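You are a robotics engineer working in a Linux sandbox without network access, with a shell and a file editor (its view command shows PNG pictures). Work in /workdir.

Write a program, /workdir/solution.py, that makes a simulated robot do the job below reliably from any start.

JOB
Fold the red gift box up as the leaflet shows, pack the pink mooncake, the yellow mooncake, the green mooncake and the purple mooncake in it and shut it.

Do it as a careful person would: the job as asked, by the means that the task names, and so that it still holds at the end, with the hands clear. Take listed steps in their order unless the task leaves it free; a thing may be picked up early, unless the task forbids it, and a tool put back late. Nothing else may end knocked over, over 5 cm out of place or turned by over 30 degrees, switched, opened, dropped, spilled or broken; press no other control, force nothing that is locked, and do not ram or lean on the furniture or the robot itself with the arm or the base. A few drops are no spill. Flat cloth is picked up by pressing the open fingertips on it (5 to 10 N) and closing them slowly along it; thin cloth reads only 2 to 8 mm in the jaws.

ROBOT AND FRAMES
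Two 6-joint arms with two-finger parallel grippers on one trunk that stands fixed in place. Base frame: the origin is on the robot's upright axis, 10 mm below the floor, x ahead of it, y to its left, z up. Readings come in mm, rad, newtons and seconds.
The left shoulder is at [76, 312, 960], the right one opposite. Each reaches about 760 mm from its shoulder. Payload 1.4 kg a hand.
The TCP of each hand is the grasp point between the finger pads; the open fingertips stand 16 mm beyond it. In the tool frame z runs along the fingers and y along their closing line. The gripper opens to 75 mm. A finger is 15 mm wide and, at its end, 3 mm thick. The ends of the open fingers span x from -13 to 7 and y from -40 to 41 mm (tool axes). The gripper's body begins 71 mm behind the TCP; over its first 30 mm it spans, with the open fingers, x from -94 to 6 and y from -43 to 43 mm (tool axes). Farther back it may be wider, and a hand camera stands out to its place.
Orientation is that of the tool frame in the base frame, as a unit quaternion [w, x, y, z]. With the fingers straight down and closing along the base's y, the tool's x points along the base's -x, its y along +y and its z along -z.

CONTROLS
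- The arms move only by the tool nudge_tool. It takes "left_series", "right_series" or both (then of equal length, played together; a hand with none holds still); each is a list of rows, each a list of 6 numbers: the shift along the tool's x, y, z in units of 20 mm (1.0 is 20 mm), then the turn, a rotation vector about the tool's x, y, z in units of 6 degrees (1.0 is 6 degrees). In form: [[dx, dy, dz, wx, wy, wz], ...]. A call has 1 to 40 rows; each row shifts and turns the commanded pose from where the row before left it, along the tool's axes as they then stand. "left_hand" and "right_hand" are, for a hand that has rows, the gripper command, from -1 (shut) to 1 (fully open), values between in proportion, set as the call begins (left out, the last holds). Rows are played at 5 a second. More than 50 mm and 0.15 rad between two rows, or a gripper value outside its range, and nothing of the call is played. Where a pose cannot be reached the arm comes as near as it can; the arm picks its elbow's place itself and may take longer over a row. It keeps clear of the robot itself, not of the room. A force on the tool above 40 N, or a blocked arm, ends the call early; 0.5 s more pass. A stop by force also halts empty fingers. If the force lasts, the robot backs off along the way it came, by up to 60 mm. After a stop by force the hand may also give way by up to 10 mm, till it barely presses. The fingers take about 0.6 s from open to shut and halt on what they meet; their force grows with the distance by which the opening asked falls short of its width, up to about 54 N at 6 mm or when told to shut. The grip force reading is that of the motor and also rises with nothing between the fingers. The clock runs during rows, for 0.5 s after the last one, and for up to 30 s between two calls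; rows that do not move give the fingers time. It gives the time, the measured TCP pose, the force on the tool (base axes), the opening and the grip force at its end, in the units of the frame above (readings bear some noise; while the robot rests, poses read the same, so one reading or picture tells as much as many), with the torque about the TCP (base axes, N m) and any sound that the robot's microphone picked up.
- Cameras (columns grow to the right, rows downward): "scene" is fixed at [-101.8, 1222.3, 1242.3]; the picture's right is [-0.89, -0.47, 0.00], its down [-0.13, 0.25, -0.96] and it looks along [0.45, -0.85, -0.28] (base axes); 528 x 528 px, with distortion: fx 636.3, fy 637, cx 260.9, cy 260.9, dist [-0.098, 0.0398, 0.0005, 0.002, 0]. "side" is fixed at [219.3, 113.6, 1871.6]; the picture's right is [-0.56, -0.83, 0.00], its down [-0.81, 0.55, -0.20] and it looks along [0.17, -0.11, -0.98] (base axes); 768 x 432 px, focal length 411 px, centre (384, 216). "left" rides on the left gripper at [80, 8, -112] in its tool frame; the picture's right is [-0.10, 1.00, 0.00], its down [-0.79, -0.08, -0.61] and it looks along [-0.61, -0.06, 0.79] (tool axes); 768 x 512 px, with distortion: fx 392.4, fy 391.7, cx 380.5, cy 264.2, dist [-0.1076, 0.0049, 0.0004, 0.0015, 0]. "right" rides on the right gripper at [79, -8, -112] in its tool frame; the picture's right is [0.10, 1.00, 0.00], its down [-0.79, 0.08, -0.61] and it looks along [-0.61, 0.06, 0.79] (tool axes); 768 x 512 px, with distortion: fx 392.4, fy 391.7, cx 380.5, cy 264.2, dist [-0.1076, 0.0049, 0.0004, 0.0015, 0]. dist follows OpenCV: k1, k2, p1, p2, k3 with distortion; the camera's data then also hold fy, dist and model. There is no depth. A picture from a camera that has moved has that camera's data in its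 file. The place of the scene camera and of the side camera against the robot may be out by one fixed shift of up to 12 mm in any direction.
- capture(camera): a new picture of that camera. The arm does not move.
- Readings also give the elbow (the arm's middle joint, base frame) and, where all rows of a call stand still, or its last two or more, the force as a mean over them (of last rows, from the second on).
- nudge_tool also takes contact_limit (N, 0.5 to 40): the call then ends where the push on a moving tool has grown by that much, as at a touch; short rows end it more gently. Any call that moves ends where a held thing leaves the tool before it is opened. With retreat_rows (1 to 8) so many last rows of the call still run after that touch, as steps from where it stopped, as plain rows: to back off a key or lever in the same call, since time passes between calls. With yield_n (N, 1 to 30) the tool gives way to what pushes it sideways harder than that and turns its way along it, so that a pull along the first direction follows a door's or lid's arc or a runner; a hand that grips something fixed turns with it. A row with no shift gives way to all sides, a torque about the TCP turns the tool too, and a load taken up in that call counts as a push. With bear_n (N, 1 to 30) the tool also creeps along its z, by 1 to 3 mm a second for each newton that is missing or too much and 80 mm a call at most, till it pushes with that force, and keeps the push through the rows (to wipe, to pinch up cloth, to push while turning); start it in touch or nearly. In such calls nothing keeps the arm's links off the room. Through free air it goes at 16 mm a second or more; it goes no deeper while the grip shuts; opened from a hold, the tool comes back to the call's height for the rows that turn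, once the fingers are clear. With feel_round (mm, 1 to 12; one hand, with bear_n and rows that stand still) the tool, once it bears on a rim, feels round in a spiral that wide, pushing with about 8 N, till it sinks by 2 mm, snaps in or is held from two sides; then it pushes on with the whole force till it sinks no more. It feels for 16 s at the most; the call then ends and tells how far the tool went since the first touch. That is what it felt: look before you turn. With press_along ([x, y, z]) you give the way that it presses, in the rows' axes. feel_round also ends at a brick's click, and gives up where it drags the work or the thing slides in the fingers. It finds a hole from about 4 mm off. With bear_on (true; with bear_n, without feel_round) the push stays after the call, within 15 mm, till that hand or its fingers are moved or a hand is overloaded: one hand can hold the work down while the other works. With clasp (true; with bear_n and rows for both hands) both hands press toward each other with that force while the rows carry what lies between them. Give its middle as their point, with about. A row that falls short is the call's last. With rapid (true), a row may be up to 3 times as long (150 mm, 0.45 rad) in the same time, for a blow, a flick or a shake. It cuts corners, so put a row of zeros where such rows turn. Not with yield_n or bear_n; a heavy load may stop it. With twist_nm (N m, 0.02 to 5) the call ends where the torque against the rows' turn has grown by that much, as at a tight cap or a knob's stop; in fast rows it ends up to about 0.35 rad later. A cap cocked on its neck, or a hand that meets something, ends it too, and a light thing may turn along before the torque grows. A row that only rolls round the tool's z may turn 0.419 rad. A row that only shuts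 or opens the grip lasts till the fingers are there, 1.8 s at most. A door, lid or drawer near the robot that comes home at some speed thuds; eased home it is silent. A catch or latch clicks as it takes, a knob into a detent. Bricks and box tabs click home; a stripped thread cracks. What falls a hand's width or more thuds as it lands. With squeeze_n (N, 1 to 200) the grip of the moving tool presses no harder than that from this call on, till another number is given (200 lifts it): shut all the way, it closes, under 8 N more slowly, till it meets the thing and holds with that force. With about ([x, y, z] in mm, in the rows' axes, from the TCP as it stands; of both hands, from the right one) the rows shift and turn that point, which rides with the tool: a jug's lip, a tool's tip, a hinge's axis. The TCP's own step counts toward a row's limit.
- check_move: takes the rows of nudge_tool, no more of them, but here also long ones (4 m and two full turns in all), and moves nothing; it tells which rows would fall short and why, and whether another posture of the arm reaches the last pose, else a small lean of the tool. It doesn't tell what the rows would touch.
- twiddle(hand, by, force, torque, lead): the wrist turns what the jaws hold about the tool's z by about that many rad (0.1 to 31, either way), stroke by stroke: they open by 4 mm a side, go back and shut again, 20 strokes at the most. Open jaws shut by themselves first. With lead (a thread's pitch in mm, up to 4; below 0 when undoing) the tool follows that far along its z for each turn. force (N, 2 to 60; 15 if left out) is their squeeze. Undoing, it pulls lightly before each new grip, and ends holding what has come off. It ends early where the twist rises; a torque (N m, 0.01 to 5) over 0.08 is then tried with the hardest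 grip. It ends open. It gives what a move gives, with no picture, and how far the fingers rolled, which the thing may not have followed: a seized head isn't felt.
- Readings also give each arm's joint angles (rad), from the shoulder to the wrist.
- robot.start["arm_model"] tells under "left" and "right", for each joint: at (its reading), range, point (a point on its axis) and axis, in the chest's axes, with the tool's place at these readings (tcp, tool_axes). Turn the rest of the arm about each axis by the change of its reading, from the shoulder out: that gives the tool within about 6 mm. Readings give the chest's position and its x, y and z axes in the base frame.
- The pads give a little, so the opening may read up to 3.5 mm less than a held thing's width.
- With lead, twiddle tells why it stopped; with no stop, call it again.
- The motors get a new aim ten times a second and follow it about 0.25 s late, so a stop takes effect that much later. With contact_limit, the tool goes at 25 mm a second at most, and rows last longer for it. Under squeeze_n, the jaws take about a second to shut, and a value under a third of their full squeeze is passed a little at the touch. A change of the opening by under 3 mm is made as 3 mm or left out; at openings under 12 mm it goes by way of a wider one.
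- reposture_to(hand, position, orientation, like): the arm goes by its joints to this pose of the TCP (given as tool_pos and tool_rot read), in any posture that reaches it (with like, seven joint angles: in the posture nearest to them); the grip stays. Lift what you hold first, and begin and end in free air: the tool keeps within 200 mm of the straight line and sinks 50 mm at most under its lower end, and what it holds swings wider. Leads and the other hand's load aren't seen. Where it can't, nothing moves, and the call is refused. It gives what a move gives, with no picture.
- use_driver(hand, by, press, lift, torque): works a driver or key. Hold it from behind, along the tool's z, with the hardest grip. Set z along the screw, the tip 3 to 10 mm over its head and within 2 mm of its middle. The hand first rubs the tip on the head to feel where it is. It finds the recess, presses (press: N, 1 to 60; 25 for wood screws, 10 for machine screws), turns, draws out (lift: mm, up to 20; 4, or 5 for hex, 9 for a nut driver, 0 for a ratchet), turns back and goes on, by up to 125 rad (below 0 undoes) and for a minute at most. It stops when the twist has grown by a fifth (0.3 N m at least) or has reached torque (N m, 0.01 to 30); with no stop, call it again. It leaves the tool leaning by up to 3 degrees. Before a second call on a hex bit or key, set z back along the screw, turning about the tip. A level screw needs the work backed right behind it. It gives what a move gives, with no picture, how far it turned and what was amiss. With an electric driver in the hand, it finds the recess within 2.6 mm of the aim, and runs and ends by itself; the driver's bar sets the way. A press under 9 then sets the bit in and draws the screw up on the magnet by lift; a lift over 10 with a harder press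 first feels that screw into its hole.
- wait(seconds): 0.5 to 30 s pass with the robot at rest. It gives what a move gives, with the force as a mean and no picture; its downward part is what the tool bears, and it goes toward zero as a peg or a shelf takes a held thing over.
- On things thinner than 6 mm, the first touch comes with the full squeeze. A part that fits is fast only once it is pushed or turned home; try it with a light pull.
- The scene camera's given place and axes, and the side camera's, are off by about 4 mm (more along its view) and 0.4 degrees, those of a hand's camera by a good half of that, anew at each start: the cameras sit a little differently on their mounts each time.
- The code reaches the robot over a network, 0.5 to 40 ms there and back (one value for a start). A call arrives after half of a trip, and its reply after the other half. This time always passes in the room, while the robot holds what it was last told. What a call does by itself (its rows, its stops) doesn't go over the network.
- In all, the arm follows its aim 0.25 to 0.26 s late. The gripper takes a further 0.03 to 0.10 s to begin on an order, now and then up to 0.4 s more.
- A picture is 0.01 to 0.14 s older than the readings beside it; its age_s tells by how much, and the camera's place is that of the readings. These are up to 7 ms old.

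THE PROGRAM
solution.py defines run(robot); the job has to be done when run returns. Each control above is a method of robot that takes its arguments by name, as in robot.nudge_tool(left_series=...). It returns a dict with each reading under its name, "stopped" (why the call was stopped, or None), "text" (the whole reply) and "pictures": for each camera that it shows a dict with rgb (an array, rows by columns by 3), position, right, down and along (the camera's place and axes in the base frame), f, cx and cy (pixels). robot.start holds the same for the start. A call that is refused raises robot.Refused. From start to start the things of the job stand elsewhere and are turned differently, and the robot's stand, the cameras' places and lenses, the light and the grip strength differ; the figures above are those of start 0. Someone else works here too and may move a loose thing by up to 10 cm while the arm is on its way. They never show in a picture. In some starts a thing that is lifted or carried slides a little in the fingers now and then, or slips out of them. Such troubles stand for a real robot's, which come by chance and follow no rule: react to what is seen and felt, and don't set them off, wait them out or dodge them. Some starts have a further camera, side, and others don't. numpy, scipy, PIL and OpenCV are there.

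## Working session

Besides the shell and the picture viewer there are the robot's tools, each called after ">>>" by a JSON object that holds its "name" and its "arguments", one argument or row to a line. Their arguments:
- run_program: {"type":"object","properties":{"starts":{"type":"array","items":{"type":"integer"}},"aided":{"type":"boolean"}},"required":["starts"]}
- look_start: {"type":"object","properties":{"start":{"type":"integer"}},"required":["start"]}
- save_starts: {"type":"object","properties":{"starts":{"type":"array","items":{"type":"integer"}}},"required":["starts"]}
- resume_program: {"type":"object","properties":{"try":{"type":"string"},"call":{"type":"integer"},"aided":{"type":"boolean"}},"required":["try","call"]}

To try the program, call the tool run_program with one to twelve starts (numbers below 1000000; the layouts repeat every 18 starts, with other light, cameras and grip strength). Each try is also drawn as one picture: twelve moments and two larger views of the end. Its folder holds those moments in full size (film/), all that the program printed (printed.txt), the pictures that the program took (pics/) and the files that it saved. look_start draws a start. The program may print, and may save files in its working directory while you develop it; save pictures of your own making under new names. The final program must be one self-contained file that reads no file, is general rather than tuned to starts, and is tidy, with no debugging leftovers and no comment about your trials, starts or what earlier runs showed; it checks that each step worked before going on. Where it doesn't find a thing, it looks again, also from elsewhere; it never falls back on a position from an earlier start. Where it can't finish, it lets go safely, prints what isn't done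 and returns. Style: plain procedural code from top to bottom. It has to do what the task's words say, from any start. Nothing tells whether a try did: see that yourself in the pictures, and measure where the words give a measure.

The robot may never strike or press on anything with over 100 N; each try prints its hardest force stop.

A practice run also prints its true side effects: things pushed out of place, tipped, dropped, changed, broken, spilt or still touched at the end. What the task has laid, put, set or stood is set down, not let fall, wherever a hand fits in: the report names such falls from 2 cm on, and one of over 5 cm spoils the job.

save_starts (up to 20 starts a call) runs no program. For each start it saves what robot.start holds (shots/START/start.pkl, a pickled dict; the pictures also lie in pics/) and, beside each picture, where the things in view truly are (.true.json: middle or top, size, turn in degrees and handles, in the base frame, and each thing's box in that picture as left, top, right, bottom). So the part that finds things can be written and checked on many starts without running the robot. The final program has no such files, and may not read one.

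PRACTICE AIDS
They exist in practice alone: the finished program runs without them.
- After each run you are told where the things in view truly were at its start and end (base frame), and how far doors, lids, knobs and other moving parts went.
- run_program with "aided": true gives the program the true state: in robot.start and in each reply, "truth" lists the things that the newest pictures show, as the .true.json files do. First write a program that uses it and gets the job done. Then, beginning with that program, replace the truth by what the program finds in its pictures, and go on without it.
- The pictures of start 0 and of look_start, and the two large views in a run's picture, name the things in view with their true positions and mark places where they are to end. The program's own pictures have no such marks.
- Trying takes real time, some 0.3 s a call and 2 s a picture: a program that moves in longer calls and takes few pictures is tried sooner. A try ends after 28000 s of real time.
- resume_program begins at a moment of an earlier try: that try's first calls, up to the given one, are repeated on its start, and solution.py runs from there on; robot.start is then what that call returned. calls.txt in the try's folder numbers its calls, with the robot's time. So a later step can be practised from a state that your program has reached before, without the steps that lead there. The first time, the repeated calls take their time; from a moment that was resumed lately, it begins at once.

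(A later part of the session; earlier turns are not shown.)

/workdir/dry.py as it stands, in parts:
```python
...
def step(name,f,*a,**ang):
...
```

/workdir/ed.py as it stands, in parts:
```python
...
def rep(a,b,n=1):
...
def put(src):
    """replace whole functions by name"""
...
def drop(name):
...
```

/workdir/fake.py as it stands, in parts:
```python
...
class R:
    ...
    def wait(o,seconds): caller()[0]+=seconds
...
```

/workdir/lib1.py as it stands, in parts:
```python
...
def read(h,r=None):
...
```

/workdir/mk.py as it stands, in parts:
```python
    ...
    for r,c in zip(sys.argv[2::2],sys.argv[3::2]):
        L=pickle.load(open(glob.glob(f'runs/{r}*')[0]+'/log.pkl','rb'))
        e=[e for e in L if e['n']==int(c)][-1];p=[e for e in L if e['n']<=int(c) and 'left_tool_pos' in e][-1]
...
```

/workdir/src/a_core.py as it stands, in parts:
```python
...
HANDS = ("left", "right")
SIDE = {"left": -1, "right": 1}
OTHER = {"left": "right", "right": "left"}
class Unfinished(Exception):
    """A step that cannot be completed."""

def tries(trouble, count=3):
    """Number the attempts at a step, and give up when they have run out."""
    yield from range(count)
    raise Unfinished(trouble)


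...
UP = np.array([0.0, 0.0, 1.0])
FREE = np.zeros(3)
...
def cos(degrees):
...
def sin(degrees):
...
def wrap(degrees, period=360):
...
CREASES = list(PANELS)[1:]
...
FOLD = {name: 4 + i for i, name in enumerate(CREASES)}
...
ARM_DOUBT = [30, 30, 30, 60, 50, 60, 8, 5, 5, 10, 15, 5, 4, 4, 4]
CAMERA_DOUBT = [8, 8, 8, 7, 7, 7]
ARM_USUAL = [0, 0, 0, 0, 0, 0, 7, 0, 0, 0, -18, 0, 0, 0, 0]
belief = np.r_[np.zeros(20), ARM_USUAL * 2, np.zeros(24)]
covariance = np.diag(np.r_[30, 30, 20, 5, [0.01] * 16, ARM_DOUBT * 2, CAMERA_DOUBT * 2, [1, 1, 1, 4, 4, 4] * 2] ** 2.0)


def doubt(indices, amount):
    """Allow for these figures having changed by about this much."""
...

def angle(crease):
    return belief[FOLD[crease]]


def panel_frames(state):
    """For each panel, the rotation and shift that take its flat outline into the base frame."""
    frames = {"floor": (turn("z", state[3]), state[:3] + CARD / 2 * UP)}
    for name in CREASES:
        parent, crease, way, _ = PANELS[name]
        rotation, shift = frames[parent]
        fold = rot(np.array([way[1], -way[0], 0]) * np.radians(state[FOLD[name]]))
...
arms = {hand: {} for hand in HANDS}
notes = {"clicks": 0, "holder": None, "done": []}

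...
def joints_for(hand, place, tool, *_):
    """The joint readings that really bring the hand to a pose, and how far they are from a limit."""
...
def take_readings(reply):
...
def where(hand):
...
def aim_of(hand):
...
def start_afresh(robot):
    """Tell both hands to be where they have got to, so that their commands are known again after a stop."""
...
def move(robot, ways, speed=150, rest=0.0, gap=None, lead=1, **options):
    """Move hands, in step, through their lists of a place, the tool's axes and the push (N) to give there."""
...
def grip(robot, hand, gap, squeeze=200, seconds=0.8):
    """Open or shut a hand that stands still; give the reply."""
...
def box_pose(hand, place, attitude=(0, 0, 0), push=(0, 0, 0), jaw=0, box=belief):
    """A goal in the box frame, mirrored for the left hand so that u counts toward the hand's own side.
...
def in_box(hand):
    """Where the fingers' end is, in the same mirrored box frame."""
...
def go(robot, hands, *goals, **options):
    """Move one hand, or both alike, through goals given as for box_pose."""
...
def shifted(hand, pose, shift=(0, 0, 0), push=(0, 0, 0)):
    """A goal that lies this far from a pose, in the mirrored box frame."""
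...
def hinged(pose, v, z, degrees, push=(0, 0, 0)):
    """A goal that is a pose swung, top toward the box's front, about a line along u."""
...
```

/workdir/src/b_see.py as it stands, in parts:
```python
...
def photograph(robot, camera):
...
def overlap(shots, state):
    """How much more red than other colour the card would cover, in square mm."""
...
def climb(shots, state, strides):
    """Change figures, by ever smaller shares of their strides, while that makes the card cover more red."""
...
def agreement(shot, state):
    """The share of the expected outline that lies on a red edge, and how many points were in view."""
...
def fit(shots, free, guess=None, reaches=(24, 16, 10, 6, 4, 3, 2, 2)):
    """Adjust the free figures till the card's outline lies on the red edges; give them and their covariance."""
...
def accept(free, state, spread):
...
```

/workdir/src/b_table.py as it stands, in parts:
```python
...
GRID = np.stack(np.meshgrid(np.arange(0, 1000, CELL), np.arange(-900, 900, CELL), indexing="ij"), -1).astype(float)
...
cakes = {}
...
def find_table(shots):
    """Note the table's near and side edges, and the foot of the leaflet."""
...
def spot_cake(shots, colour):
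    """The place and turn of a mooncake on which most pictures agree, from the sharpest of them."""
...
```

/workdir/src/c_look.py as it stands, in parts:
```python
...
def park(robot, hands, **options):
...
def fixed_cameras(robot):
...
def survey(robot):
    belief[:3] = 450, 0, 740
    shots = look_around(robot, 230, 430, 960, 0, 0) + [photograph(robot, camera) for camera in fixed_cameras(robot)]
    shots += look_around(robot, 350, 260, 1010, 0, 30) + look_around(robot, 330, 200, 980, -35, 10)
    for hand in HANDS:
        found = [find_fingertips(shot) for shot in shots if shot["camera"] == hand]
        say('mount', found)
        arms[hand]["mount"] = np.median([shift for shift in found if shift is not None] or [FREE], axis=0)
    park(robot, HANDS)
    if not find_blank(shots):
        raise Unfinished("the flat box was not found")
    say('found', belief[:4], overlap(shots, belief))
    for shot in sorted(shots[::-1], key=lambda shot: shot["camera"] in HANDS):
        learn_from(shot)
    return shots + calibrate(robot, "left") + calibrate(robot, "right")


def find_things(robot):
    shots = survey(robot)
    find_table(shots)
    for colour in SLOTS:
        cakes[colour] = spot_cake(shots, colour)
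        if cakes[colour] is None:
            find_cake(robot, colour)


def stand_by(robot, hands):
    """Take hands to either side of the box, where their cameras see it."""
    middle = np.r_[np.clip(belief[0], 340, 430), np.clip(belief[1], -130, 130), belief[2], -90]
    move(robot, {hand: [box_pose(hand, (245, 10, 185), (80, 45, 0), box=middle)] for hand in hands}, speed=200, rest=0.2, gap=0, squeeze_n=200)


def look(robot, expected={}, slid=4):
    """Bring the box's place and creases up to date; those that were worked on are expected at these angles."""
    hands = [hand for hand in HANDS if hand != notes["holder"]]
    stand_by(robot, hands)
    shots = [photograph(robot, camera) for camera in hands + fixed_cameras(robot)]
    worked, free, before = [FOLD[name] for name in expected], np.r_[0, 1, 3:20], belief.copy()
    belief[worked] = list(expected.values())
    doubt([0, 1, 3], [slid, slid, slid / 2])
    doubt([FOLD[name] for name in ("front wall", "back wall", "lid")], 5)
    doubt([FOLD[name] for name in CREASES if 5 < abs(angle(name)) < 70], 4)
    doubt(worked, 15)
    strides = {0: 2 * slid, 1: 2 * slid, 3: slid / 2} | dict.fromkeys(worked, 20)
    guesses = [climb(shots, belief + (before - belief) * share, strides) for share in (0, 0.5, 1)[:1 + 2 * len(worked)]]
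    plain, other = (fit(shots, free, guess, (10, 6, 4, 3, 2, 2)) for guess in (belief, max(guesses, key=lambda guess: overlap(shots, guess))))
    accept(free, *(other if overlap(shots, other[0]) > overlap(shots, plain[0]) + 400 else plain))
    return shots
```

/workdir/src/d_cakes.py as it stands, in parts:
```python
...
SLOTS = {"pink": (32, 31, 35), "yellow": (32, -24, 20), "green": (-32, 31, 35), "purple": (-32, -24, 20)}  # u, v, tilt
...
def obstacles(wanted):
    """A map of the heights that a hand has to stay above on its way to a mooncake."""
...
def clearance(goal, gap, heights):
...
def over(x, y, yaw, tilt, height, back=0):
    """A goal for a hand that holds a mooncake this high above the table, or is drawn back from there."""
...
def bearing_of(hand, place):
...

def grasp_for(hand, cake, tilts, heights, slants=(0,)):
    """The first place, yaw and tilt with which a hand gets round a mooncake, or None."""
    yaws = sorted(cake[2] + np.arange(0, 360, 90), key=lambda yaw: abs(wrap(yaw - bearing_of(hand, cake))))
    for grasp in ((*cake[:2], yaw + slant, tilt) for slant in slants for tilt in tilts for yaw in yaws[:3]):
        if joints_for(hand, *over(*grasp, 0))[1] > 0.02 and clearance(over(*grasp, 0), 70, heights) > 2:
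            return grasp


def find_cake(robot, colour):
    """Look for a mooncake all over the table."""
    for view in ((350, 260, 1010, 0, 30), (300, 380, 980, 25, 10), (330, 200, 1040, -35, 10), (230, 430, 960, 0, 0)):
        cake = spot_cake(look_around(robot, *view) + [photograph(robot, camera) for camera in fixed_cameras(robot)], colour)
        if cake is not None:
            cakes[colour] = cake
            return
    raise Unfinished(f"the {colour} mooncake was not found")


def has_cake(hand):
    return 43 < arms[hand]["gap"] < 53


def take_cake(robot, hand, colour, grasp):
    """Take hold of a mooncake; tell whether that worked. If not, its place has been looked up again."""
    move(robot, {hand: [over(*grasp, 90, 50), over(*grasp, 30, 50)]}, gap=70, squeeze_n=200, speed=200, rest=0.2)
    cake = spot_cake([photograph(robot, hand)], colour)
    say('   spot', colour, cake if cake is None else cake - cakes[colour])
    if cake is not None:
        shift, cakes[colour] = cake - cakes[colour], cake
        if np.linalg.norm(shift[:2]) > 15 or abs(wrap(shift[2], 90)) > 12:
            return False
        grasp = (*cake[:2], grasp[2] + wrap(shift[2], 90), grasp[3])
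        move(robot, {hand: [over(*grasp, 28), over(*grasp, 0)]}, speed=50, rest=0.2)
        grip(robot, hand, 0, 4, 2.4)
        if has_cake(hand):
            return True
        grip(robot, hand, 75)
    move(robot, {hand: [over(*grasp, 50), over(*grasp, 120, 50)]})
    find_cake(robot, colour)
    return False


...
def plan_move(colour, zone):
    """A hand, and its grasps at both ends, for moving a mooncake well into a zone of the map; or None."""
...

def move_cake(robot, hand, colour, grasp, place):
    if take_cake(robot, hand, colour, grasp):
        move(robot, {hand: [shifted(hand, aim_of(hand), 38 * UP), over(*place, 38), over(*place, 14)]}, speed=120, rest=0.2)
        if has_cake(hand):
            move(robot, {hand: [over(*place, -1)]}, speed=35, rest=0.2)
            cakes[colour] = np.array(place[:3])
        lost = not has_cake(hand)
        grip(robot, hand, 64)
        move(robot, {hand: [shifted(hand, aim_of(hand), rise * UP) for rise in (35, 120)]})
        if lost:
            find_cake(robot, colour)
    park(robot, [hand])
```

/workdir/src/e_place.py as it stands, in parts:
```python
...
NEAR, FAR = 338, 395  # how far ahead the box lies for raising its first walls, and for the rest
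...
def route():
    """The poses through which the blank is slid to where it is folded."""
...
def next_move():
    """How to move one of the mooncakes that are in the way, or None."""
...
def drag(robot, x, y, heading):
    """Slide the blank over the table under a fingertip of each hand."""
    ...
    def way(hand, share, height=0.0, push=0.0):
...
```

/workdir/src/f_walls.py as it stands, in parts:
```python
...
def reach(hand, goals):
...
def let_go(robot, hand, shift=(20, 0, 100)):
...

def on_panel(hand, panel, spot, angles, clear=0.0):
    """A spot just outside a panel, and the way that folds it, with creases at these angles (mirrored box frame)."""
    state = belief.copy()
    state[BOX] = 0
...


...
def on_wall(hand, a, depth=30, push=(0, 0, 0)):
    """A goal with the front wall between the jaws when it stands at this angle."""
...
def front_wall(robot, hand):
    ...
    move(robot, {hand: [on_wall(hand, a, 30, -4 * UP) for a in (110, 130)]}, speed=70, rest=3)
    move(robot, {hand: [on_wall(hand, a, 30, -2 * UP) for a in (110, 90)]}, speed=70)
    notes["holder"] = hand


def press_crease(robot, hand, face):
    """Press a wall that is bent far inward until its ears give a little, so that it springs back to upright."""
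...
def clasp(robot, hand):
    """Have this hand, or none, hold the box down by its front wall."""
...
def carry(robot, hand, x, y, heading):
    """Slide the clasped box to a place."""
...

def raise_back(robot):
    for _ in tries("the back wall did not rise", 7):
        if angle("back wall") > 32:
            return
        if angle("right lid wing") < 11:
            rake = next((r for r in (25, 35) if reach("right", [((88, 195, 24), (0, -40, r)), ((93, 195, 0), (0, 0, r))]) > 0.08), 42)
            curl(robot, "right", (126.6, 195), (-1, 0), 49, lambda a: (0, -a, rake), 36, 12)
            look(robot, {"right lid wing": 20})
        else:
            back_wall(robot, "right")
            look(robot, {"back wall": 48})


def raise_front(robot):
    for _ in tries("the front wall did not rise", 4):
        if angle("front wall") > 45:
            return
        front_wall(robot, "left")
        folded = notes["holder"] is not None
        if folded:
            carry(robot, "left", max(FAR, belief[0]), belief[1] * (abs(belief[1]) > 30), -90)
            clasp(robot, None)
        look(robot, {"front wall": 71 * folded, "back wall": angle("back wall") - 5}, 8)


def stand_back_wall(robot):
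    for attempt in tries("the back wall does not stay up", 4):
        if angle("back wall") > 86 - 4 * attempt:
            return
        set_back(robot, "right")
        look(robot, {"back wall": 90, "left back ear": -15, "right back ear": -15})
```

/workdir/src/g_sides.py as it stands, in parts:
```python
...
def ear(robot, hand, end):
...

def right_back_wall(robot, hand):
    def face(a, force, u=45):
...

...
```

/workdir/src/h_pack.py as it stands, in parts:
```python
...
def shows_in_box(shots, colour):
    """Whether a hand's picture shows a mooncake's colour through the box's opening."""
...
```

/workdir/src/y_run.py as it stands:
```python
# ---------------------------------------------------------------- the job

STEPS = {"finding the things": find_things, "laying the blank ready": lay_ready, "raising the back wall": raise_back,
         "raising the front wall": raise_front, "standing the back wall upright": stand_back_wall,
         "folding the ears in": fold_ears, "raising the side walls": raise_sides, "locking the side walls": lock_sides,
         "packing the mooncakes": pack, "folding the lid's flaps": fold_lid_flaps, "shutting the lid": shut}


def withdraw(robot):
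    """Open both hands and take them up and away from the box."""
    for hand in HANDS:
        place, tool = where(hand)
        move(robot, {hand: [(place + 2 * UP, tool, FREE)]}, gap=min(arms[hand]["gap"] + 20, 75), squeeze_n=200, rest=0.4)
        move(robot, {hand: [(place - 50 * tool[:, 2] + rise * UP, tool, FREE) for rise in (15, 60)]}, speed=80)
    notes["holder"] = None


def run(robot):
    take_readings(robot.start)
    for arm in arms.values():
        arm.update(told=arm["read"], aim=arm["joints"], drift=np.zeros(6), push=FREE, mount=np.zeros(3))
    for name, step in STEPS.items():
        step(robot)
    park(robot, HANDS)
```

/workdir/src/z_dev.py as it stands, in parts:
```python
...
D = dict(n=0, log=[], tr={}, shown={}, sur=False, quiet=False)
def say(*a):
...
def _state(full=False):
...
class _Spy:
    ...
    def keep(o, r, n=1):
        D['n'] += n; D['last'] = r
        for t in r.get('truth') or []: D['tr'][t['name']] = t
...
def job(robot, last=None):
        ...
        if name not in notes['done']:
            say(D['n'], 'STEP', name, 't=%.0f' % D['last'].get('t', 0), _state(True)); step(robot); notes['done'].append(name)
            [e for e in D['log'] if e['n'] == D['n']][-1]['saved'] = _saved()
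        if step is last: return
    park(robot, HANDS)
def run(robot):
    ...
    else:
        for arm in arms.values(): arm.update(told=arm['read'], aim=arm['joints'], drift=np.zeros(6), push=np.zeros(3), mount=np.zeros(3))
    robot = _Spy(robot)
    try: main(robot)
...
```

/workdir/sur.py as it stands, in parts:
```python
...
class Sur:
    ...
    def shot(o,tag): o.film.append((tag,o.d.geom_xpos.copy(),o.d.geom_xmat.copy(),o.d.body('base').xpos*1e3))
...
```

```bash
cd /workdir && cp -r src src_080 && cat > t.py <<'E'
from ed import *
rep('''def tries(trouble, count=3):
    """Number the attempts at a step, and give up when they have run out."""
    yield from range(count)
    raise Unfinished(trouble)
''','''def until(done, count, trouble):
    """Number the attempts at a step till it is done, and give up when they have run out."""
    for attempt in range(count):
        if done():
            return
        yield attempt
    if not done():
        raise Unfinished(trouble)
''')
rep('''notes = {"clicks": 0, "holder": None, "done": []}''','''notes = {"clicks": 0, "holder": None, "tabs": {"left": 0, "right": 0}, "settled": set(), "done": []}''')
rep('''def angle(crease):
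    return belief[FOLD[crease]]
''','''def angle(crease):
    return belief[FOLD[crease]]


def settle(angles):
    """Note creases that are known to stay at these angles."""
    for name, degrees in angles.items():
        belief[FOLD[name]] = degrees
        notes["settled"].add(name)
''')
rep('''belief = np.r_[np.zeros(20), ARM_USUAL * 2, np.zeros(24)]
covariance = np.diag(np.r_[30, 30, 20, 5, [0.01] * 16, ARM_DOUBT * 2, CAMERA_DOUBT * 2, [1, 1, 1, 4, 4, 4] * 2] ** 2.0)
''','''FIRST_BELIEF = np.r_[450, 0, 740, np.zeros(17), ARM_USUAL * 2, np.zeros(24)]
FIRST_DOUBT = np.r_[30, 30, 20, 5, [0.01] * 16, ARM_DOUBT * 2, CAMERA_DOUBT * 2, [1, 1, 1, 4, 4, 4] * 2]
belief = FIRST_BELIEF.copy()
covariance = np.diag(FIRST_DOUBT ** 2)
''')
rep('''    belief[:3] = 450, 0, 740
''','''    """Find the blank and learn the errors of the arms and cameras from it; give the pictures."""
    belief[:], covariance[:] = FIRST_BELIEF, np.diag(FIRST_DOUBT ** 2)
''')
put('''def find_things(robot):
    shots = survey(robot)
    first = next(shot for shot in shots if shot["camera"] == "scene")
    if agreement(photograph(robot, "scene"), belief)[0] < agreement(first, belief)[0] - 0.2:
        say('   RESURVEY')
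        shots = survey(robot)  # the blank was moved meanwhile
    find_table(shots)
    for colour in SLOTS:
        cakes[colour] = spot_cake(shots, colour)
        if cakes[colour] is None:
            find_cake(robot, colour)


def look(robot, expected={}, slid=4):
    """Bring the box's place and creases up to date; those that were worked on are expected at these angles."""
    hands = [hand for hand in HANDS if hand != notes["holder"]]
    stand_by(robot, hands)
    shots = [photograph(robot, camera) for camera in hands + fixed_cameras(robot)]
    worked, before = [FOLD[name] for name in expected if name not in notes["settled"]], belief.copy()
    free = [0, 1, 3] + [FOLD[name] for name in CREASES if name not in notes["settled"]]
    belief[worked] = [expected[CREASES[index - 4]] for index in worked]
    doubt([0, 1, 3], [slid, slid, slid / 2])
    doubt([FOLD[name] for name in ("front wall", "back wall", "lid")], 5)
    doubt([FOLD[name] for name in CREASES if 5 < abs(angle(name)) < 70], 4)
    doubt(worked, 15)
    strides = {0: 2 * slid, 1: 2 * slid, 3: slid / 2} | dict.fromkeys(worked, 20)
    guesses = [climb(shots, belief + (before - belief) * share, strides) for share in (0, 0.5, 1)[:1 + 2 * len(worked)]]
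    plain, other = (fit(shots, free, guess, (10, 6, 4, 3, 2, 2)) for guess in (belief, max(guesses, key=lambda guess: overlap(shots, guess))))
    accept(free, *(other if overlap(shots, other[0]) > overlap(shots, plain[0]) + 400 else plain))
    return shots
''')
rep('''    accept(free, *(other if overlap(shots, other[0]) > overlap(shots, plain[0]) + 400 else plain))
    return shots
''','''    accept(free, *(other if overlap(shots, other[0]) > overlap(shots, plain[0]) + 400 else plain))
    return shots


def withdraw(robot):
    """Let go of the card with both hands, and take them up and away from it."""
    for hand in sorted(HANDS, key=lambda hand: hand == notes["holder"]):
        place, tool = where(hand)
        back = -40 * tool[:, 2] * [place[0] > 380, 1, 1]
        move(robot, {hand: [(place + 2 * UP, tool, FREE)]}, gap=min(arms[hand]["gap"] + 20, 75), squeeze_n=200, rest=0.4)
        move(robot, {hand: [(place + back + rise * UP, tool, FREE) for rise in (15, 60)]}, speed=80)
    notes["holder"] = None


def work(robot, action, hand, expected, slid=4):
    """Do a piece of folding with one hand, and look at what has come of it."""
    try:
        action(robot, hand)
    except Unfinished as trouble:
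        say('MISHAP', trouble)
        withdraw(robot)
        slid = 15
    look(robot, expected, slid)
''')
# ---- steps
put('''def raise_back(robot):
    for _ in until(lambda: angle("back wall") > 32, 6, "the back wall did not rise"):
        if angle("right lid wing") < 11:
            work(robot, curl_wing, "right", {"right lid wing": 20})
        else:
            work(robot, back_wall, "right", {"back wall": 48})


def raise_front(robot):
    for _ in until(lambda: angle("front wall") > 45, 3, "the front wall did not rise"):
        work(robot, front_wall, "left", {"front wall": 71, "back wall": angle("back wall") - 5}, 8)


def stand_back_wall(robot):
    for attempt in until(lambda: angle("back wall") > 82, 3, "the back wall does not stay up"):
        if attempt == 2 and angle("back wall") > 76:
            return
        work(robot, set_back, "right", {"back wall": 90, "left back ear": -15, "right back ear": -15})


def fold_ears_of(robot, hand):
    clasp(robot, OTHER[hand])
    look(robot)
    work(robot, both_ears, hand, {f"{hand} {end} ear": 82 for end in ("back", "front")})


def fold_ears(robot):
    for hand in HANDS:
        for _ in until(lambda: min(angle(hand + " back ear"), angle(hand + " front ear")) > 60, 3, f"the {hand} ears do not stay in"):
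            fold_ears_of(robot, hand)


def raise_sides(robot):
    for hand in HANDS[::-1]:
        for attempt in until(lambda: angle(hand + " outer wall") > 32, 3, f"the {hand} side wall did not rise"):
            if attempt:
                fold_ears_of(robot, hand)
            clasp(robot, OTHER[hand])
            work(robot, outer_wall, hand, {hand + " outer wall": 49, "back wall": angle("back wall") - 4})


def lock_sides(robot):
    for hand in HANDS:
        for _ in until(lambda: notes["tabs"][hand] >= 2, 3, f"the {hand} wall's tabs did not click into their slots"):
            clasp(robot, OTHER[hand])
            if hand == "right" and angle("lid") > -8:
                work(robot, lean_lid_back, hand, {"lid": -15})
            if angle("back wall") < 85:
                work(robot, right_back_wall, hand, {"back wall": 87})
            work(robot, inner_wall, hand, {hand + " outer wall": 90, hand + " wall top": 81, hand + " inner wall": 98})
    settle({"front wall": 90, "back wall": 90})


def inner_wall(robot, hand):
    """Roll a side's inner wall over the ears, squeeze it against the outer one, and press it down till its tabs click."""
    other, earlier = OTHER[hand], notes["clicks"] - notes["tabs"][hand]

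    def tip(u, z, lean, push=FREE):
        return (u, 5, z), (0, lean, 32), push, -27

    def locked():
        notes["tabs"][hand] = notes["clicks"] - earlier
        return notes["tabs"][hand] >= 2

    move(robot, {other: [hinged(where(other), -64, 0, 2, -15 * UP)]})
    go(robot, hand, tip(215, 110, 55), tip(205, 65, 55), gap=52)
    go(robot, hand, tip(160, 55, 55), tip(125, 80, 45, (-1, 0, 0.5)), tip(93, 90, 32, (-2, 0, 0)), speed=70)
    go(robot, hand, tip(76, 88, 22, (-3.5, 0, -1.5)), tip(60, 78, 14, (-2, 0, -3.5)), tip(54, 61, 8, (0, 0, -5)), speed=40)
    go(robot, hand, tip(54, 42, 5, (0, 0, -4)), tip(60, 26, 3, (0, 0, -3)), ((86, 5, 20), (0, 0, 28)), speed=40)
    grip(robot, hand, 26)
    go(robot, hand, ((82, 0, 4), (0, 3, 22)), speed=40)
    for _ in range(8):
        grip(robot, hand, 0, 45, 1.2)
        grip(robot, hand, 0, 4, 1.2)
        if arms[hand]["gap"] < 11:
            break
    for force, squeeze in ((0, 0), (7, 20), (7, 45), (11, 20), (14, 45), (14, 30)):
        if not locked():
            go(robot, hand, ((84.5, 24 + 0.6 * force, 12 + 0.5 * force), (0, 0, 50 + 0.2 * force), -force * UP), speed=40, rest=0.2)
        if squeeze and not locked():
            grip(robot, hand, 14)
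        if squeeze and not locked():
            grip(robot, hand, 0, squeeze, 1.2)
    move(robot, {hand: [shifted(hand, where(hand), 2 * UP)]})
    grip(robot, hand, 40)
    go(robot, hand, ((86, 0, 80), (0, 0, 35)), ((150, -20, 130), (0, 20, 20)))
    if locked():
        settle({f"{hand} {name}": a for name, a in (("outer wall", 90), ("wall top", 80), ("inner wall", 99), ("front ear", 90), ("back ear", 90))})


def set_wing(robot, hand):
    """Push a bent lid wing on over the lid and pinch its crease flat, so that it springs back to square."""
    def jaws(u, ahead, force=0.0):
        return on_panel(hand, "lid", (u, 185), {}, -ahead)[0], (90, 77, 0), (-force, 0, 0)

    go(robot, hand, ((220, 30, 150), (80, 60, 0)), jaws(150, -2), gap=58)
    go(robot, hand, jaws(118, -2), speed=50, rest=0.2)
    go(robot, hand, jaws(95, -2, 1), jaws(70, 0, 3), jaws(52, 0, 2), speed=50)
    grip(robot, hand, 0, 12, 3)
    if 4.5 < arms[hand]["gap"] < 10:
        settle({hand + " lid wing": 98})
    go(robot, hand, jaws(52, 28), gap=75, squeeze_n=200, speed=25)
    go(robot, hand, jaws(125, 28), ((220, 30, 150), (80, 60, 0)), speed=100)


def fold_lid_flaps(robot):
    for hand in HANDS:
        wing = hand + " lid wing"
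        for _ in until(lambda: wing in notes["settled"], 6, "the lid's flaps do not stay folded"):
            if notes["holder"] != OTHER[hand]:
                clasp(robot, OTHER[hand])
                look(robot)
            if angle(wing) < 40:
                work(robot, lid_wing, hand, {wing: 55, "lid": 0})
            elif hand == "right" and angle("tuck flap") < 35:
                work(robot, tuck_flap, hand, {"tuck flap": 49, "lid": 0})
            else:
                work(robot, set_wing, hand, {wing: 60, "lid": 0})
    clasp(robot, None)


def shut(robot):
    look(robot)
    for _ in until(lambda: angle("lid") > 84, 3, "the lid is not shut"):
        work(robot, press_lid if angle("lid") > 70 else shut_lid, "right", {"lid": 90, "tuck flap": 90})
''')
rep('''def right_back_wall(robot, hand):''','''def both_ears(robot, hand):
    ear(robot, hand, "back")
    ear(robot, hand, "front")


def right_back_wall(robot, hand):''')
rep('''    move(robot, {hand: [on_wall(hand, a, 30, -2 * UP) for a in (110, 90)]}, speed=70)
    notes["holder"] = hand
''','''    move(robot, {hand: [on_wall(hand, a, 30, -2 * UP) for a in (110, 90)]}, speed=70)
    notes["holder"] = hand
    carry(robot, hand, max(FAR, belief[0]), belief[1] * (abs(belief[1]) > 30), -90)
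    clasp(robot, None)
''')
drop('curl')
rep('''def on_panel(hand, panel''','''def curl_wing(robot, hand):
    """Bend up a lid wing that lies flat: one finger pins the lid, and the other lifts the wing's edge as the hand rolls."""
    rake = next((r for r in (25, 35) if reach(hand, [((88, 195, 24), (0, -40, r)), ((93, 195, 0), (0, 0, r))]) > 0.08), 42)
    inward, push = np.array([-1.0, 0, 0]), -19 * UP
    middle, along = np.array([98.0, 195, 0]), shifted(hand, where(hand), push=inward)[2]
    go(robot, hand, (middle + 70 * UP, (0, 2, rake)), (middle + 14 * UP, (0, 2, rake)), gap=68, rest=0.4)
    middle[:2] += (middle - in_box(hand))[:2] * 0.5
    go(robot, hand, (middle - UP, (0, 2, rake)), speed=30)
    middle = in_box(hand) * [1, 1, 0] + UP
    go(robot, hand, (middle, (0, 3.5, rake), push))
    for lean in np.arange(2.6, -1.5, -0.7):  # till both fingers bear
        go(robot, hand, (middle, (0, lean, rake), push))
        if np.cross(along, UP) @ arms[hand]["torque"] > -0.1:
            break
    go(robot, hand, (middle, (0, lean, rake), push), gap=0, squeeze_n=12, rest=0.6)
    pin = middle + 38 * inward
    for a in np.linspace(3, 36, 6):
        push = push + 0.5 * (np.interp(a, (8, 16), (3, 5)) + along @ arms[hand]["force"]) * inward
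        goal = pin + (arms[hand]["gap"] / 2 + 4) * (sin(a + 2) * UP - cos(a + 2) * inward), (0, -a, rake), push - a / 10 * UP
        if arms[hand]["gap"] < 45 or reach(hand, [goal]) < 0.02:
            break
        go(robot, hand, goal, rest=1.6 * (a == 36))
    move(robot, {hand: [(*aim_of(hand), -10 * UP)]}, gap=min(75, arms[hand]["gap"] + 6), squeeze_n=200)
    let_go(robot, hand, 50 * UP - 25 * inward)


def on_panel(hand, panel''')
# ---- cakes
put('''def grasp_for(hand, cake, tilts, heights, slants=(0,)):
    """The first place, yaw and tilt with which a hand gets round a mooncake, or None."""
    yaws = sorted(cake[2] + np.arange(0, 360, 90), key=lambda yaw: abs(wrap(yaw - bearing_of(hand, cake))))
    for grasp in ((*cake[:2], yaw + slant, tilt) for slant in slants for tilt in tilts for yaw in yaws[:3]):
        if joints_for(hand, *over(*grasp, 0))[1] > 0.02 and clearance(over(*grasp, 0), 70, heights) > 2:
            return grasp


def take_cake(robot, hand, colour, grasp):
    """Take hold of a mooncake; tell whether that worked. If not, its place has been looked up again."""
    heights, believed = obstacles(colour), cakes[colour]
    hover = next((way for way in ((30, 50), (50, 25)) if clearance(over(*grasp, way[0] - 15, way[1]), 70, heights) > 2), (65, 0))
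    move(robot, {hand: [over(*grasp, 60 + hover[0], hover[1]), over(*grasp, *hover)]}, gap=70, squeeze_n=200, speed=200, rest=0.2)
    if watch_cake(robot, hand, colour):
        shift = cakes[colour] - believed
        if np.linalg.norm(shift[:2]) > 15 or abs(wrap(shift[2], 90)) > 12:
            move(robot, {hand: [over(*grasp, 60 + hover[0], hover[1])]})
            return False
        grasp = (*cakes[colour][:2], grasp[2] + wrap(shift[2], 90), grasp[3])
        move(robot, {hand: [over(*grasp, 28), over(*grasp, 0)]}, speed=50, rest=0.2)
        grip(robot, hand, 0, 4, 2.4)
        if has_cake(hand):
            arms[hand]["taken"] = colour, grasp
            return True
        grip(robot, hand, 75)
    move(robot, {hand: [over(*grasp, 65), over(*grasp, 140)]})
    find_cake(robot, colour)
    return False


def move_cake(robot, hand, colour, grasp, place):
    if take_cake(robot, hand, colour, grasp) and not set_down(robot, hand, colour, place):
        find_cake(robot, colour)
    park(robot, [hand])


def lay_in(robot, hand, colour):
    """Carry the held mooncake to its place in the box; tell whether it stayed in the fingers."""
    u, v, tilt = SLOTS[colour] * np.array([SIDE[hand], 1, 1])
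    place, tool = where(hand)
    v -= (cakes[colour] - place)[:2] @ np.cross(tool[:, 1], UP)[:2]
    attitude = (0, 0, tilt)
    move(robot, {hand: [shifted(hand, aim_of(hand), 48 * UP), box_pose(hand, (240, 0, 60), attitude)]}, speed=120)
    for goals, speed in (([(150, -15, 97), (u + 10, min(v, 10), 97), (u, min(v, 20), 75), (u, v, 45)], 120), ([(u, v, 8)], 35)):
        if has_cake(hand):
            go(robot, hand, *[(goal, attitude) for goal in goals], speed=speed, rest=0.2)
    arrived = has_cake(hand)
    grip(robot, hand, 54)
    arms[hand]["taken"], pose = None, aim_of(hand)
    move(robot, {hand: [shifted(hand, pose, (0, -4, 34))]}, speed=70)
    move(robot, {hand: [shifted(hand, pose, (0, -12, 80)), box_pose(hand, (200, -20, 120), attitude)]})
    return arrived


def pack(robot):
    clasp(robot, None)
    look(robot)
    for colour in SLOTS:
        for _ in until(lambda: colour not in cakes, 9, f"the {colour} mooncake is not packed"):
            hand = "left" if cakes[colour][1] > belief[1] else "right"
            grasp = grasp_for(hand, cakes[colour], SLOTS[colour][2] + np.array([0, 4, -4]), obstacles(colour))
            go(robot, hand, ((260, np.clip(cakes[colour][0] - belief[0] - 80, 0, 160), 150), (20, 10, 25)), speed=200)
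            if grasp is None:
                plan = plan_move(colour, (abs(GRID - belief[:2] - [20, -310 * SIDE[hand]]) < [110, 130]).all(-1))
                if plan is None:
                    raise Unfinished(f"the {colour} mooncake is out of reach")
                move_cake(robot, *plan)
            elif take_cake(robot, hand, colour, grasp):
                before = belief[:2].copy()
                arrived = lay_in(robot, hand, colour)
                seen = shows_in_box(look(robot), colour)
                say('   PACKED', colour, arrived, seen)
                if seen or arrived and np.linalg.norm(belief[:2] - before) < 15:
                    del cakes[colour]
                else:
                    find_cake(robot, colour)


def make_room(robot):
    for _ in range(12):
        plan = next_move()
        if plan is None:
            return
        move_cake(robot, *plan)


def lay_ready(robot):
    def in_place():
        pose = route()[0]
        return np.abs((pose[:2] - belief[:2]) / [12, 20]).max() < 1 and abs(wrap(pose[2] - belief[3])) < 5

    look(robot)
    make_room(robot)
    for _ in until(in_place, 11, "the blank could not be slid into place"):
        drag(robot, *route()[0])
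        keep_track(look(robot, slid=20))
        make_room(robot)
''')
rep('''def take_cake(robot, hand, colour, grasp):''','''def watch_cake(robot, hand, colour):
    """Follow a mooncake with a hand's camera till it lies still; tell whether it is in view."""
    for _ in range(8):
        before, cake = cakes[colour], spot_cake([photograph(robot, hand)], colour)
        say('   spot', colour, cake if cake is None else cake - cakes[colour])
        if cake is None:
            return False
        cakes[colour] = cake
        if np.linalg.norm((cake - before)[:2]) < 2:
            break
        robot.wait(seconds=0.5)
    return True


def take_cake(robot, hand, colour, grasp):''')
rep('''def move_cake(robot, hand, colour, grasp, place):''','''def set_down(robot, hand, colour, place):
    """Carry the held mooncake to a place on the table; tell whether it stayed in the fingers."""
    move(robot, {hand: [shifted(hand, aim_of(hand), 44 * UP), over(*place, 44), over(*place, 18)]}, speed=120, rest=0.2)
    if has_cake(hand):
        move(robot, {hand: [over(*place, -1)]}, speed=35, rest=0.2)
        cakes[colour] = np.array(place[:3])
    arrived, arms[hand]["taken"] = has_cake(hand), None
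    grip(robot, hand, 64)
    move(robot, {hand: [shifted(hand, aim_of(hand), rise * UP) for rise in (35, 120)]})
    return arrived


def move_cake(robot, hand, colour, grasp, place):''')
rep('''def has_cake(hand):''','''def keep_track(shots):
    """Note the mooncakes that are plainly not where they were."""
    for colour in cakes:
        cake = spot_cake(shots, colour)
        if cake is not None and 35 < np.linalg.norm((cake - cakes[colour])[:2]) < 200:
            say('   TRACK', colour, cake - cakes[colour])
            cakes[colour] = cake


def has_cake(hand):''')
open('src/y_run.py','w').write('''# ---------------------------------------------------------------- the job

STEPS = {"finding the things": find_things, "laying the blank ready": lay_ready, "raising the back wall": raise_back,
         "raising the front wall": raise_front, "standing the back wall upright": stand_back_wall,
         "folding the ears in": fold_ears, "raising the side walls": raise_sides, "locking the side walls": lock_sides,
         "packing the mooncakes": pack, "folding the lid's flaps": fold_lid_flaps, "shutting the lid": shut}


def free_hands(robot):
    """Put a held mooncake back where it was taken, and let go of the box."""
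    take_readings(robot.wait(seconds=0.5))
    start_afresh(robot)
    for hand in HANDS:
        if arms[hand]["taken"]:
            set_down(robot, hand, *arms[hand]["taken"])
    withdraw(robot)


def succeeds(robot, step):
    try:
        step(robot)
    except (Unfinished, robot.Refused) as trouble:
        print(f"Trouble: {trouble}")
        say('MISHAP', trouble)
        return False
    return True


def carry_out(robot, step):
    """Do a step, starting on it anew after a mishap; tell whether it got done."""
    for _ in range(3):
        if succeeds(robot, step):
            return True
        succeeds(robot, free_hands)
        if step is not find_things:
            succeeds(robot, lambda robot: look(robot, slid=15))
    return False


def run(robot):
    take_readings(robot.start)
    for arm in arms.values():
        arm.update(told=arm["read"], aim=arm["joints"], drift=np.zeros(6), push=FREE, mount=FREE, taken=None)
    left = list(STEPS)
    while left and carry_out(robot, STEPS[left[0]]):
        left.pop(0)
    succeeds(robot, lambda robot: park(robot, HANDS))
    print("Not done: " + ", ".join(left) + "." if left else "The box is folded, packed and shut.")


''')
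rep("""_state(True)); step(robot); notes['done'].append(name)
""","""_state(True))
            if not carry_out(robot, step): raise Unfinished(name)
            notes['done'].append(name)
""")
rep("push=np.zeros(3), mount=np.zeros(3))\n    robot = _Spy","push=np.zeros(3), mount=np.zeros(3), taken=None)\n    robot = _Spy")
rep("t=%.0f' % D['last'].get('t', 0), _state(True))\n        if not D['sur']","t=%.0f' % D.get('t', 0), _state(True))\n        if not D['sur']")
rep("D['n'] += n; D['last'] = r","D['n'] += n; D['last'] = r; D['t'] = r.get('t', D.get('t', 0))")
E
python3 t.py; grep -n "tries(" src/*.py; cat fake.py | head -50
```

```text
"""kinematic dry run of the whole job: python3 fake.py layout"""
from ld import *
import ld
T=pickle.load(open('truth18.pkl','rb'));W=pickle.load(open('worlds.pkl','rb'))
k=int(sys.argv[1]);t=T[k];ld.say=lambda *a:None;ld.move=ld._move;ld.grip=ld._grip
if k in W: notes.update({a:b for a,b in pickle.loads(W[k])[1].items() if a in('edges','leaflet')})
else: notes.update(edges=(np.array([[1,0],[0,1],[0,-1.]]),np.array([180,-520,-430])),leaflet=np.float32(GRID[...,0]>790)*50)
B=t['red gift box'];belief[:4]=*B['centre'],B['yaw']
for c in SLOTS: q=t[c+' mooncake'];cakes[c]=np.array([*q['centre'][:2],q['yaw']])
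for h,a in arms.items():
    p=(np.array([230,-430*SIDE[h],960.]),DOWN);q=inverse(h,*p)[0];a.update(read=p,told=p,aim=q,joints=q,drift=np.zeros(6),push=FREE,mount=np.zeros(3),gap=75)
ST={};
def caller():
    f=sys._getframe(2)
    while f.f_code.co_name in('go','move','grip','<dictcomp>'): f=f.f_back
    return ST.setdefault(f.f_code.co_name,[0,0,999,0])
class R:
    start={'pictures':{}};Refused=KeyError
    def wait(o,seconds): caller()[0]+=seconds
    def nudge_tool(o,**k):
        r={'stopped':None,'text':'heard: click'};s=caller();s[0]+=.5+max(len(k.get(h+'_series',[])) for h in HANDS)/5;s[3]+=1
        for h,a in arms.items():
            p,Rr=a['told'];V=BODY_POINTS@aim_of(h)[1].T+aim_of(h)[0];s[2]=min(s[2],np.max([V[:,0]-165,V[:,2]-888,abs(V[:,1])-435],0).min())
            r.update({h+'_tool_pos':p-16*Rr[:,2],h+'_tool_rot':np.roll(Rotation.from_matrix(Rr).as_quat(),1),h+'_contact_force':FREE,h+'_wrist_torque':FREE,h+'_finger_gap':(k[h+'_hand']+1)*37.5 if h+'_hand' in k else a['gap']})
        return r
e0=eased
def e1(h,p,Rr,push):
    o=e0(h,p,Rr,push);s=caller();s[1]=max(s[1],np.degrees(np.linalg.norm(unrot(Rr.T@o[1]))));return o
def lk(robot,expected={},*a,**k):
    stand_by(robot,[h for h in HANDS if h!=notes['holder']])
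    for n,a in expected.items(): belief[FOLD[n]]=a
    return []
ld.eased=e1;ld.look=lk;ld.has_card=ld.has_cake=lambda h:True;ld.photograph=lambda *a:None;ld.spot_cake=lambda s,c:cakes[c]
try:
    for n,f in list(STEPS.items())[1:]: f(R())
except Unfinished as e: print('UNFINISHED',n,e)
print(k,'total %.0f s %d calls;'%(sum(s[0] for s in ST.values()),sum(s[3] for s in ST.values())),*['%s e%.0f c%.0f;'%(n,s[1],s[2]) for n,s in ST.items() if s[1]>1 or s[2]<5])
if len(sys.argv)>2: print(*['%s %.0f'%(n,s[0]) for n,s in ST.items()])
```

```bash
cd /workdir && cat > t.py <<'E'
from ed import *
rep("for way in ((30, 50), (50, 25)) if clearance(over(*grasp, way[0] - 15, way[1]), 70, heights) > 2), (65, 0))","for way in ((30, 50), (30, 25)) if clearance(over(*grasp, way[0] - 15, way[1] + 10), 70, heights) > 2), (45, 0))")
rep("def set_down(robot, hand, colour, place):","def set_down(robot, hand, colour, place, height=44):")
rep("[shifted(hand, aim_of(hand), 44 * UP), over(*place, 44), over(*place, 18)]","[shifted(hand, aim_of(hand), height * UP), over(*place, height), over(*place, 18)]")
rep("""set_down(robot, hand, *arms[hand]["taken"])""","""set_down(robot, hand, *arms[hand]["taken"], 95)""")
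s=open('fake.py').read().replace("gap=75)","gap=75,taken=None)").replace("ld.eased=e1;","ld.eased=e1;_sw=set_wing;ld.set_wing=lambda r,h:(_sw(r,h),settle({h+' lid wing':98}));").replace("for n,a in expected.items(): belief[FOLD[n]]=a","for n,a in expected.items():\n        if n not in notes['settled']: belief[FOLD[n]]=a");open('fake.py','w').write(s)
E
python3 t.py; for k in 0 1 2 3 4 5 6 7 8 9 10 11 12 13 14 15 16 17; do echo $k; done | xargs -P2 -n1 python3 fake.py 2>&1 | cut -c1-260
```

```text
0 total 667 s 296 calls; set_back e4 c111;
1 total 685 s 296 calls; stand_by e7 c91; drag e10 c91; back_wall e12 c149; front_wall e4 c39; set_back e20 c140; ear e16 c62; outer_wall e11 c81; twist_flap e6 c92; set_wing e13 c131;
2 total 672 s 299 calls; let_go e0 c-3; front_wall e0 c3; set_back e4 c114;
3 total 656 s 292 calls; stand_by e6 c55; set_back e4 c115;
4 total 676 s 300 calls; take_cake e2 c151; set_down e6 c153; let_go e0 c3; front_wall e0 c0; set_back e4 c116;
5 total 702 s 309 calls; stand_by e7 c55; set_down e6 c41; let_go e0 c2; front_wall e0 c1; set_back e4 c116;
6 total 653 s 291 calls; stand_by e2 c55; let_go e0 c4; front_wall e0 c-0; set_back e4 c116;
8 total 686 s 304 calls; stand_by e6 c56; take_cake e2 c138; set_down e2 c138; let_go e0 c2; set_back e4 c112;
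7 total 722 s 322 calls; stand_by e2 c56; let_go e0 c2; set_back e4 c111;
9 total 634 s 283 calls; let_go e0 c2; front_wall e0 c0; set_back e4 c116;
10 total 675 s 300 calls; take_cake e0 c5; let_go e0 c2; set_back e4 c112;
12 total 668 s 299 calls; let_go e0 c2; set_back e4 c111;
11 total 690 s 306 calls; take_cake e4 c12; let_go e0 c-3; front_wall e0 c3; set_back e4 c115;
13 total 669 s 296 calls; stand_by e7 c55; let_go e0 c4; front_wall e0 c-0; set_back e4 c116;
14 total 686 s 304 calls; stand_by e3 c55; let_go e0 c2; front_wall e0 c0; set_back e4 c116;
15 total 672 s 299 calls; take_cake e4 c99; let_go e0 c4; front_wall e0 c-1; set_back e4 c116;
16 total 670 s 299 calls; let_go e0 c2; set_back e4 c113;
17 total 710 s 310 calls; stand_by e8 c56; let_go e0 c2; set_back e4 c112;
```

```bash
cd /workdir && python3 mk.py j && cat > sm.py <<'E'
# sm.py [run] [all]: one paragraph a start; only what is unusual
import sys,glob,re,os
r=sys.argv[1] if len(sys.argv)>1 else sorted(os.listdir('runs'))[-1][:3]
for d in sorted(glob.glob(f'runs/{r}*')):
    o=[]
    for l in open(d+'/out.txt'):
        t=l.split()
        if 'LOOK' in l:
            k=[x for x in re.findall(r'[A-Z]+=\S+',l) if len(sys.argv)>2 or re.search(r'\d[+-](\d\d|[89])$',x) and not re.match(r'[LR][BF]E=-',x)]
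            e=re.search(r' e\((.*?)\)',l)
            if e and max(abs(float(x)) for x in e.group(1).split())>3.5: k.append(e.group(0).strip())
            if k: o.append(t[0]+':'+','.join(k).replace('=',''))
        elif 'STEP' in l: o.append('|'+t[0])
        elif 'spot' in l:
            v=re.findall(r'-?\d+\.\d*',l)
            if not v or max(abs(float(v[0])),abs(float(v[1])))>12: o.append(t[1][:2]+('?' if not v else '!'))
        elif re.search('UNFIN|REFUS|MISHAP|RESURV|TRACK|PACKED.*False|left the tool',l): o.append('**'+l.strip()[:100])
        elif 'SOUND' in l: o.append(l.strip()[8:-2].replace('heard: ','').replace('click','c')[:60])
        elif 'END' in l: o.append(t[1]+' '+' '.join(x for x in t if re.match(r'(L|TF|[LR]IW|[LR]LW)=',x)))
    print(d[14:],' '.join(o))
E
```

```text
(no output)
```

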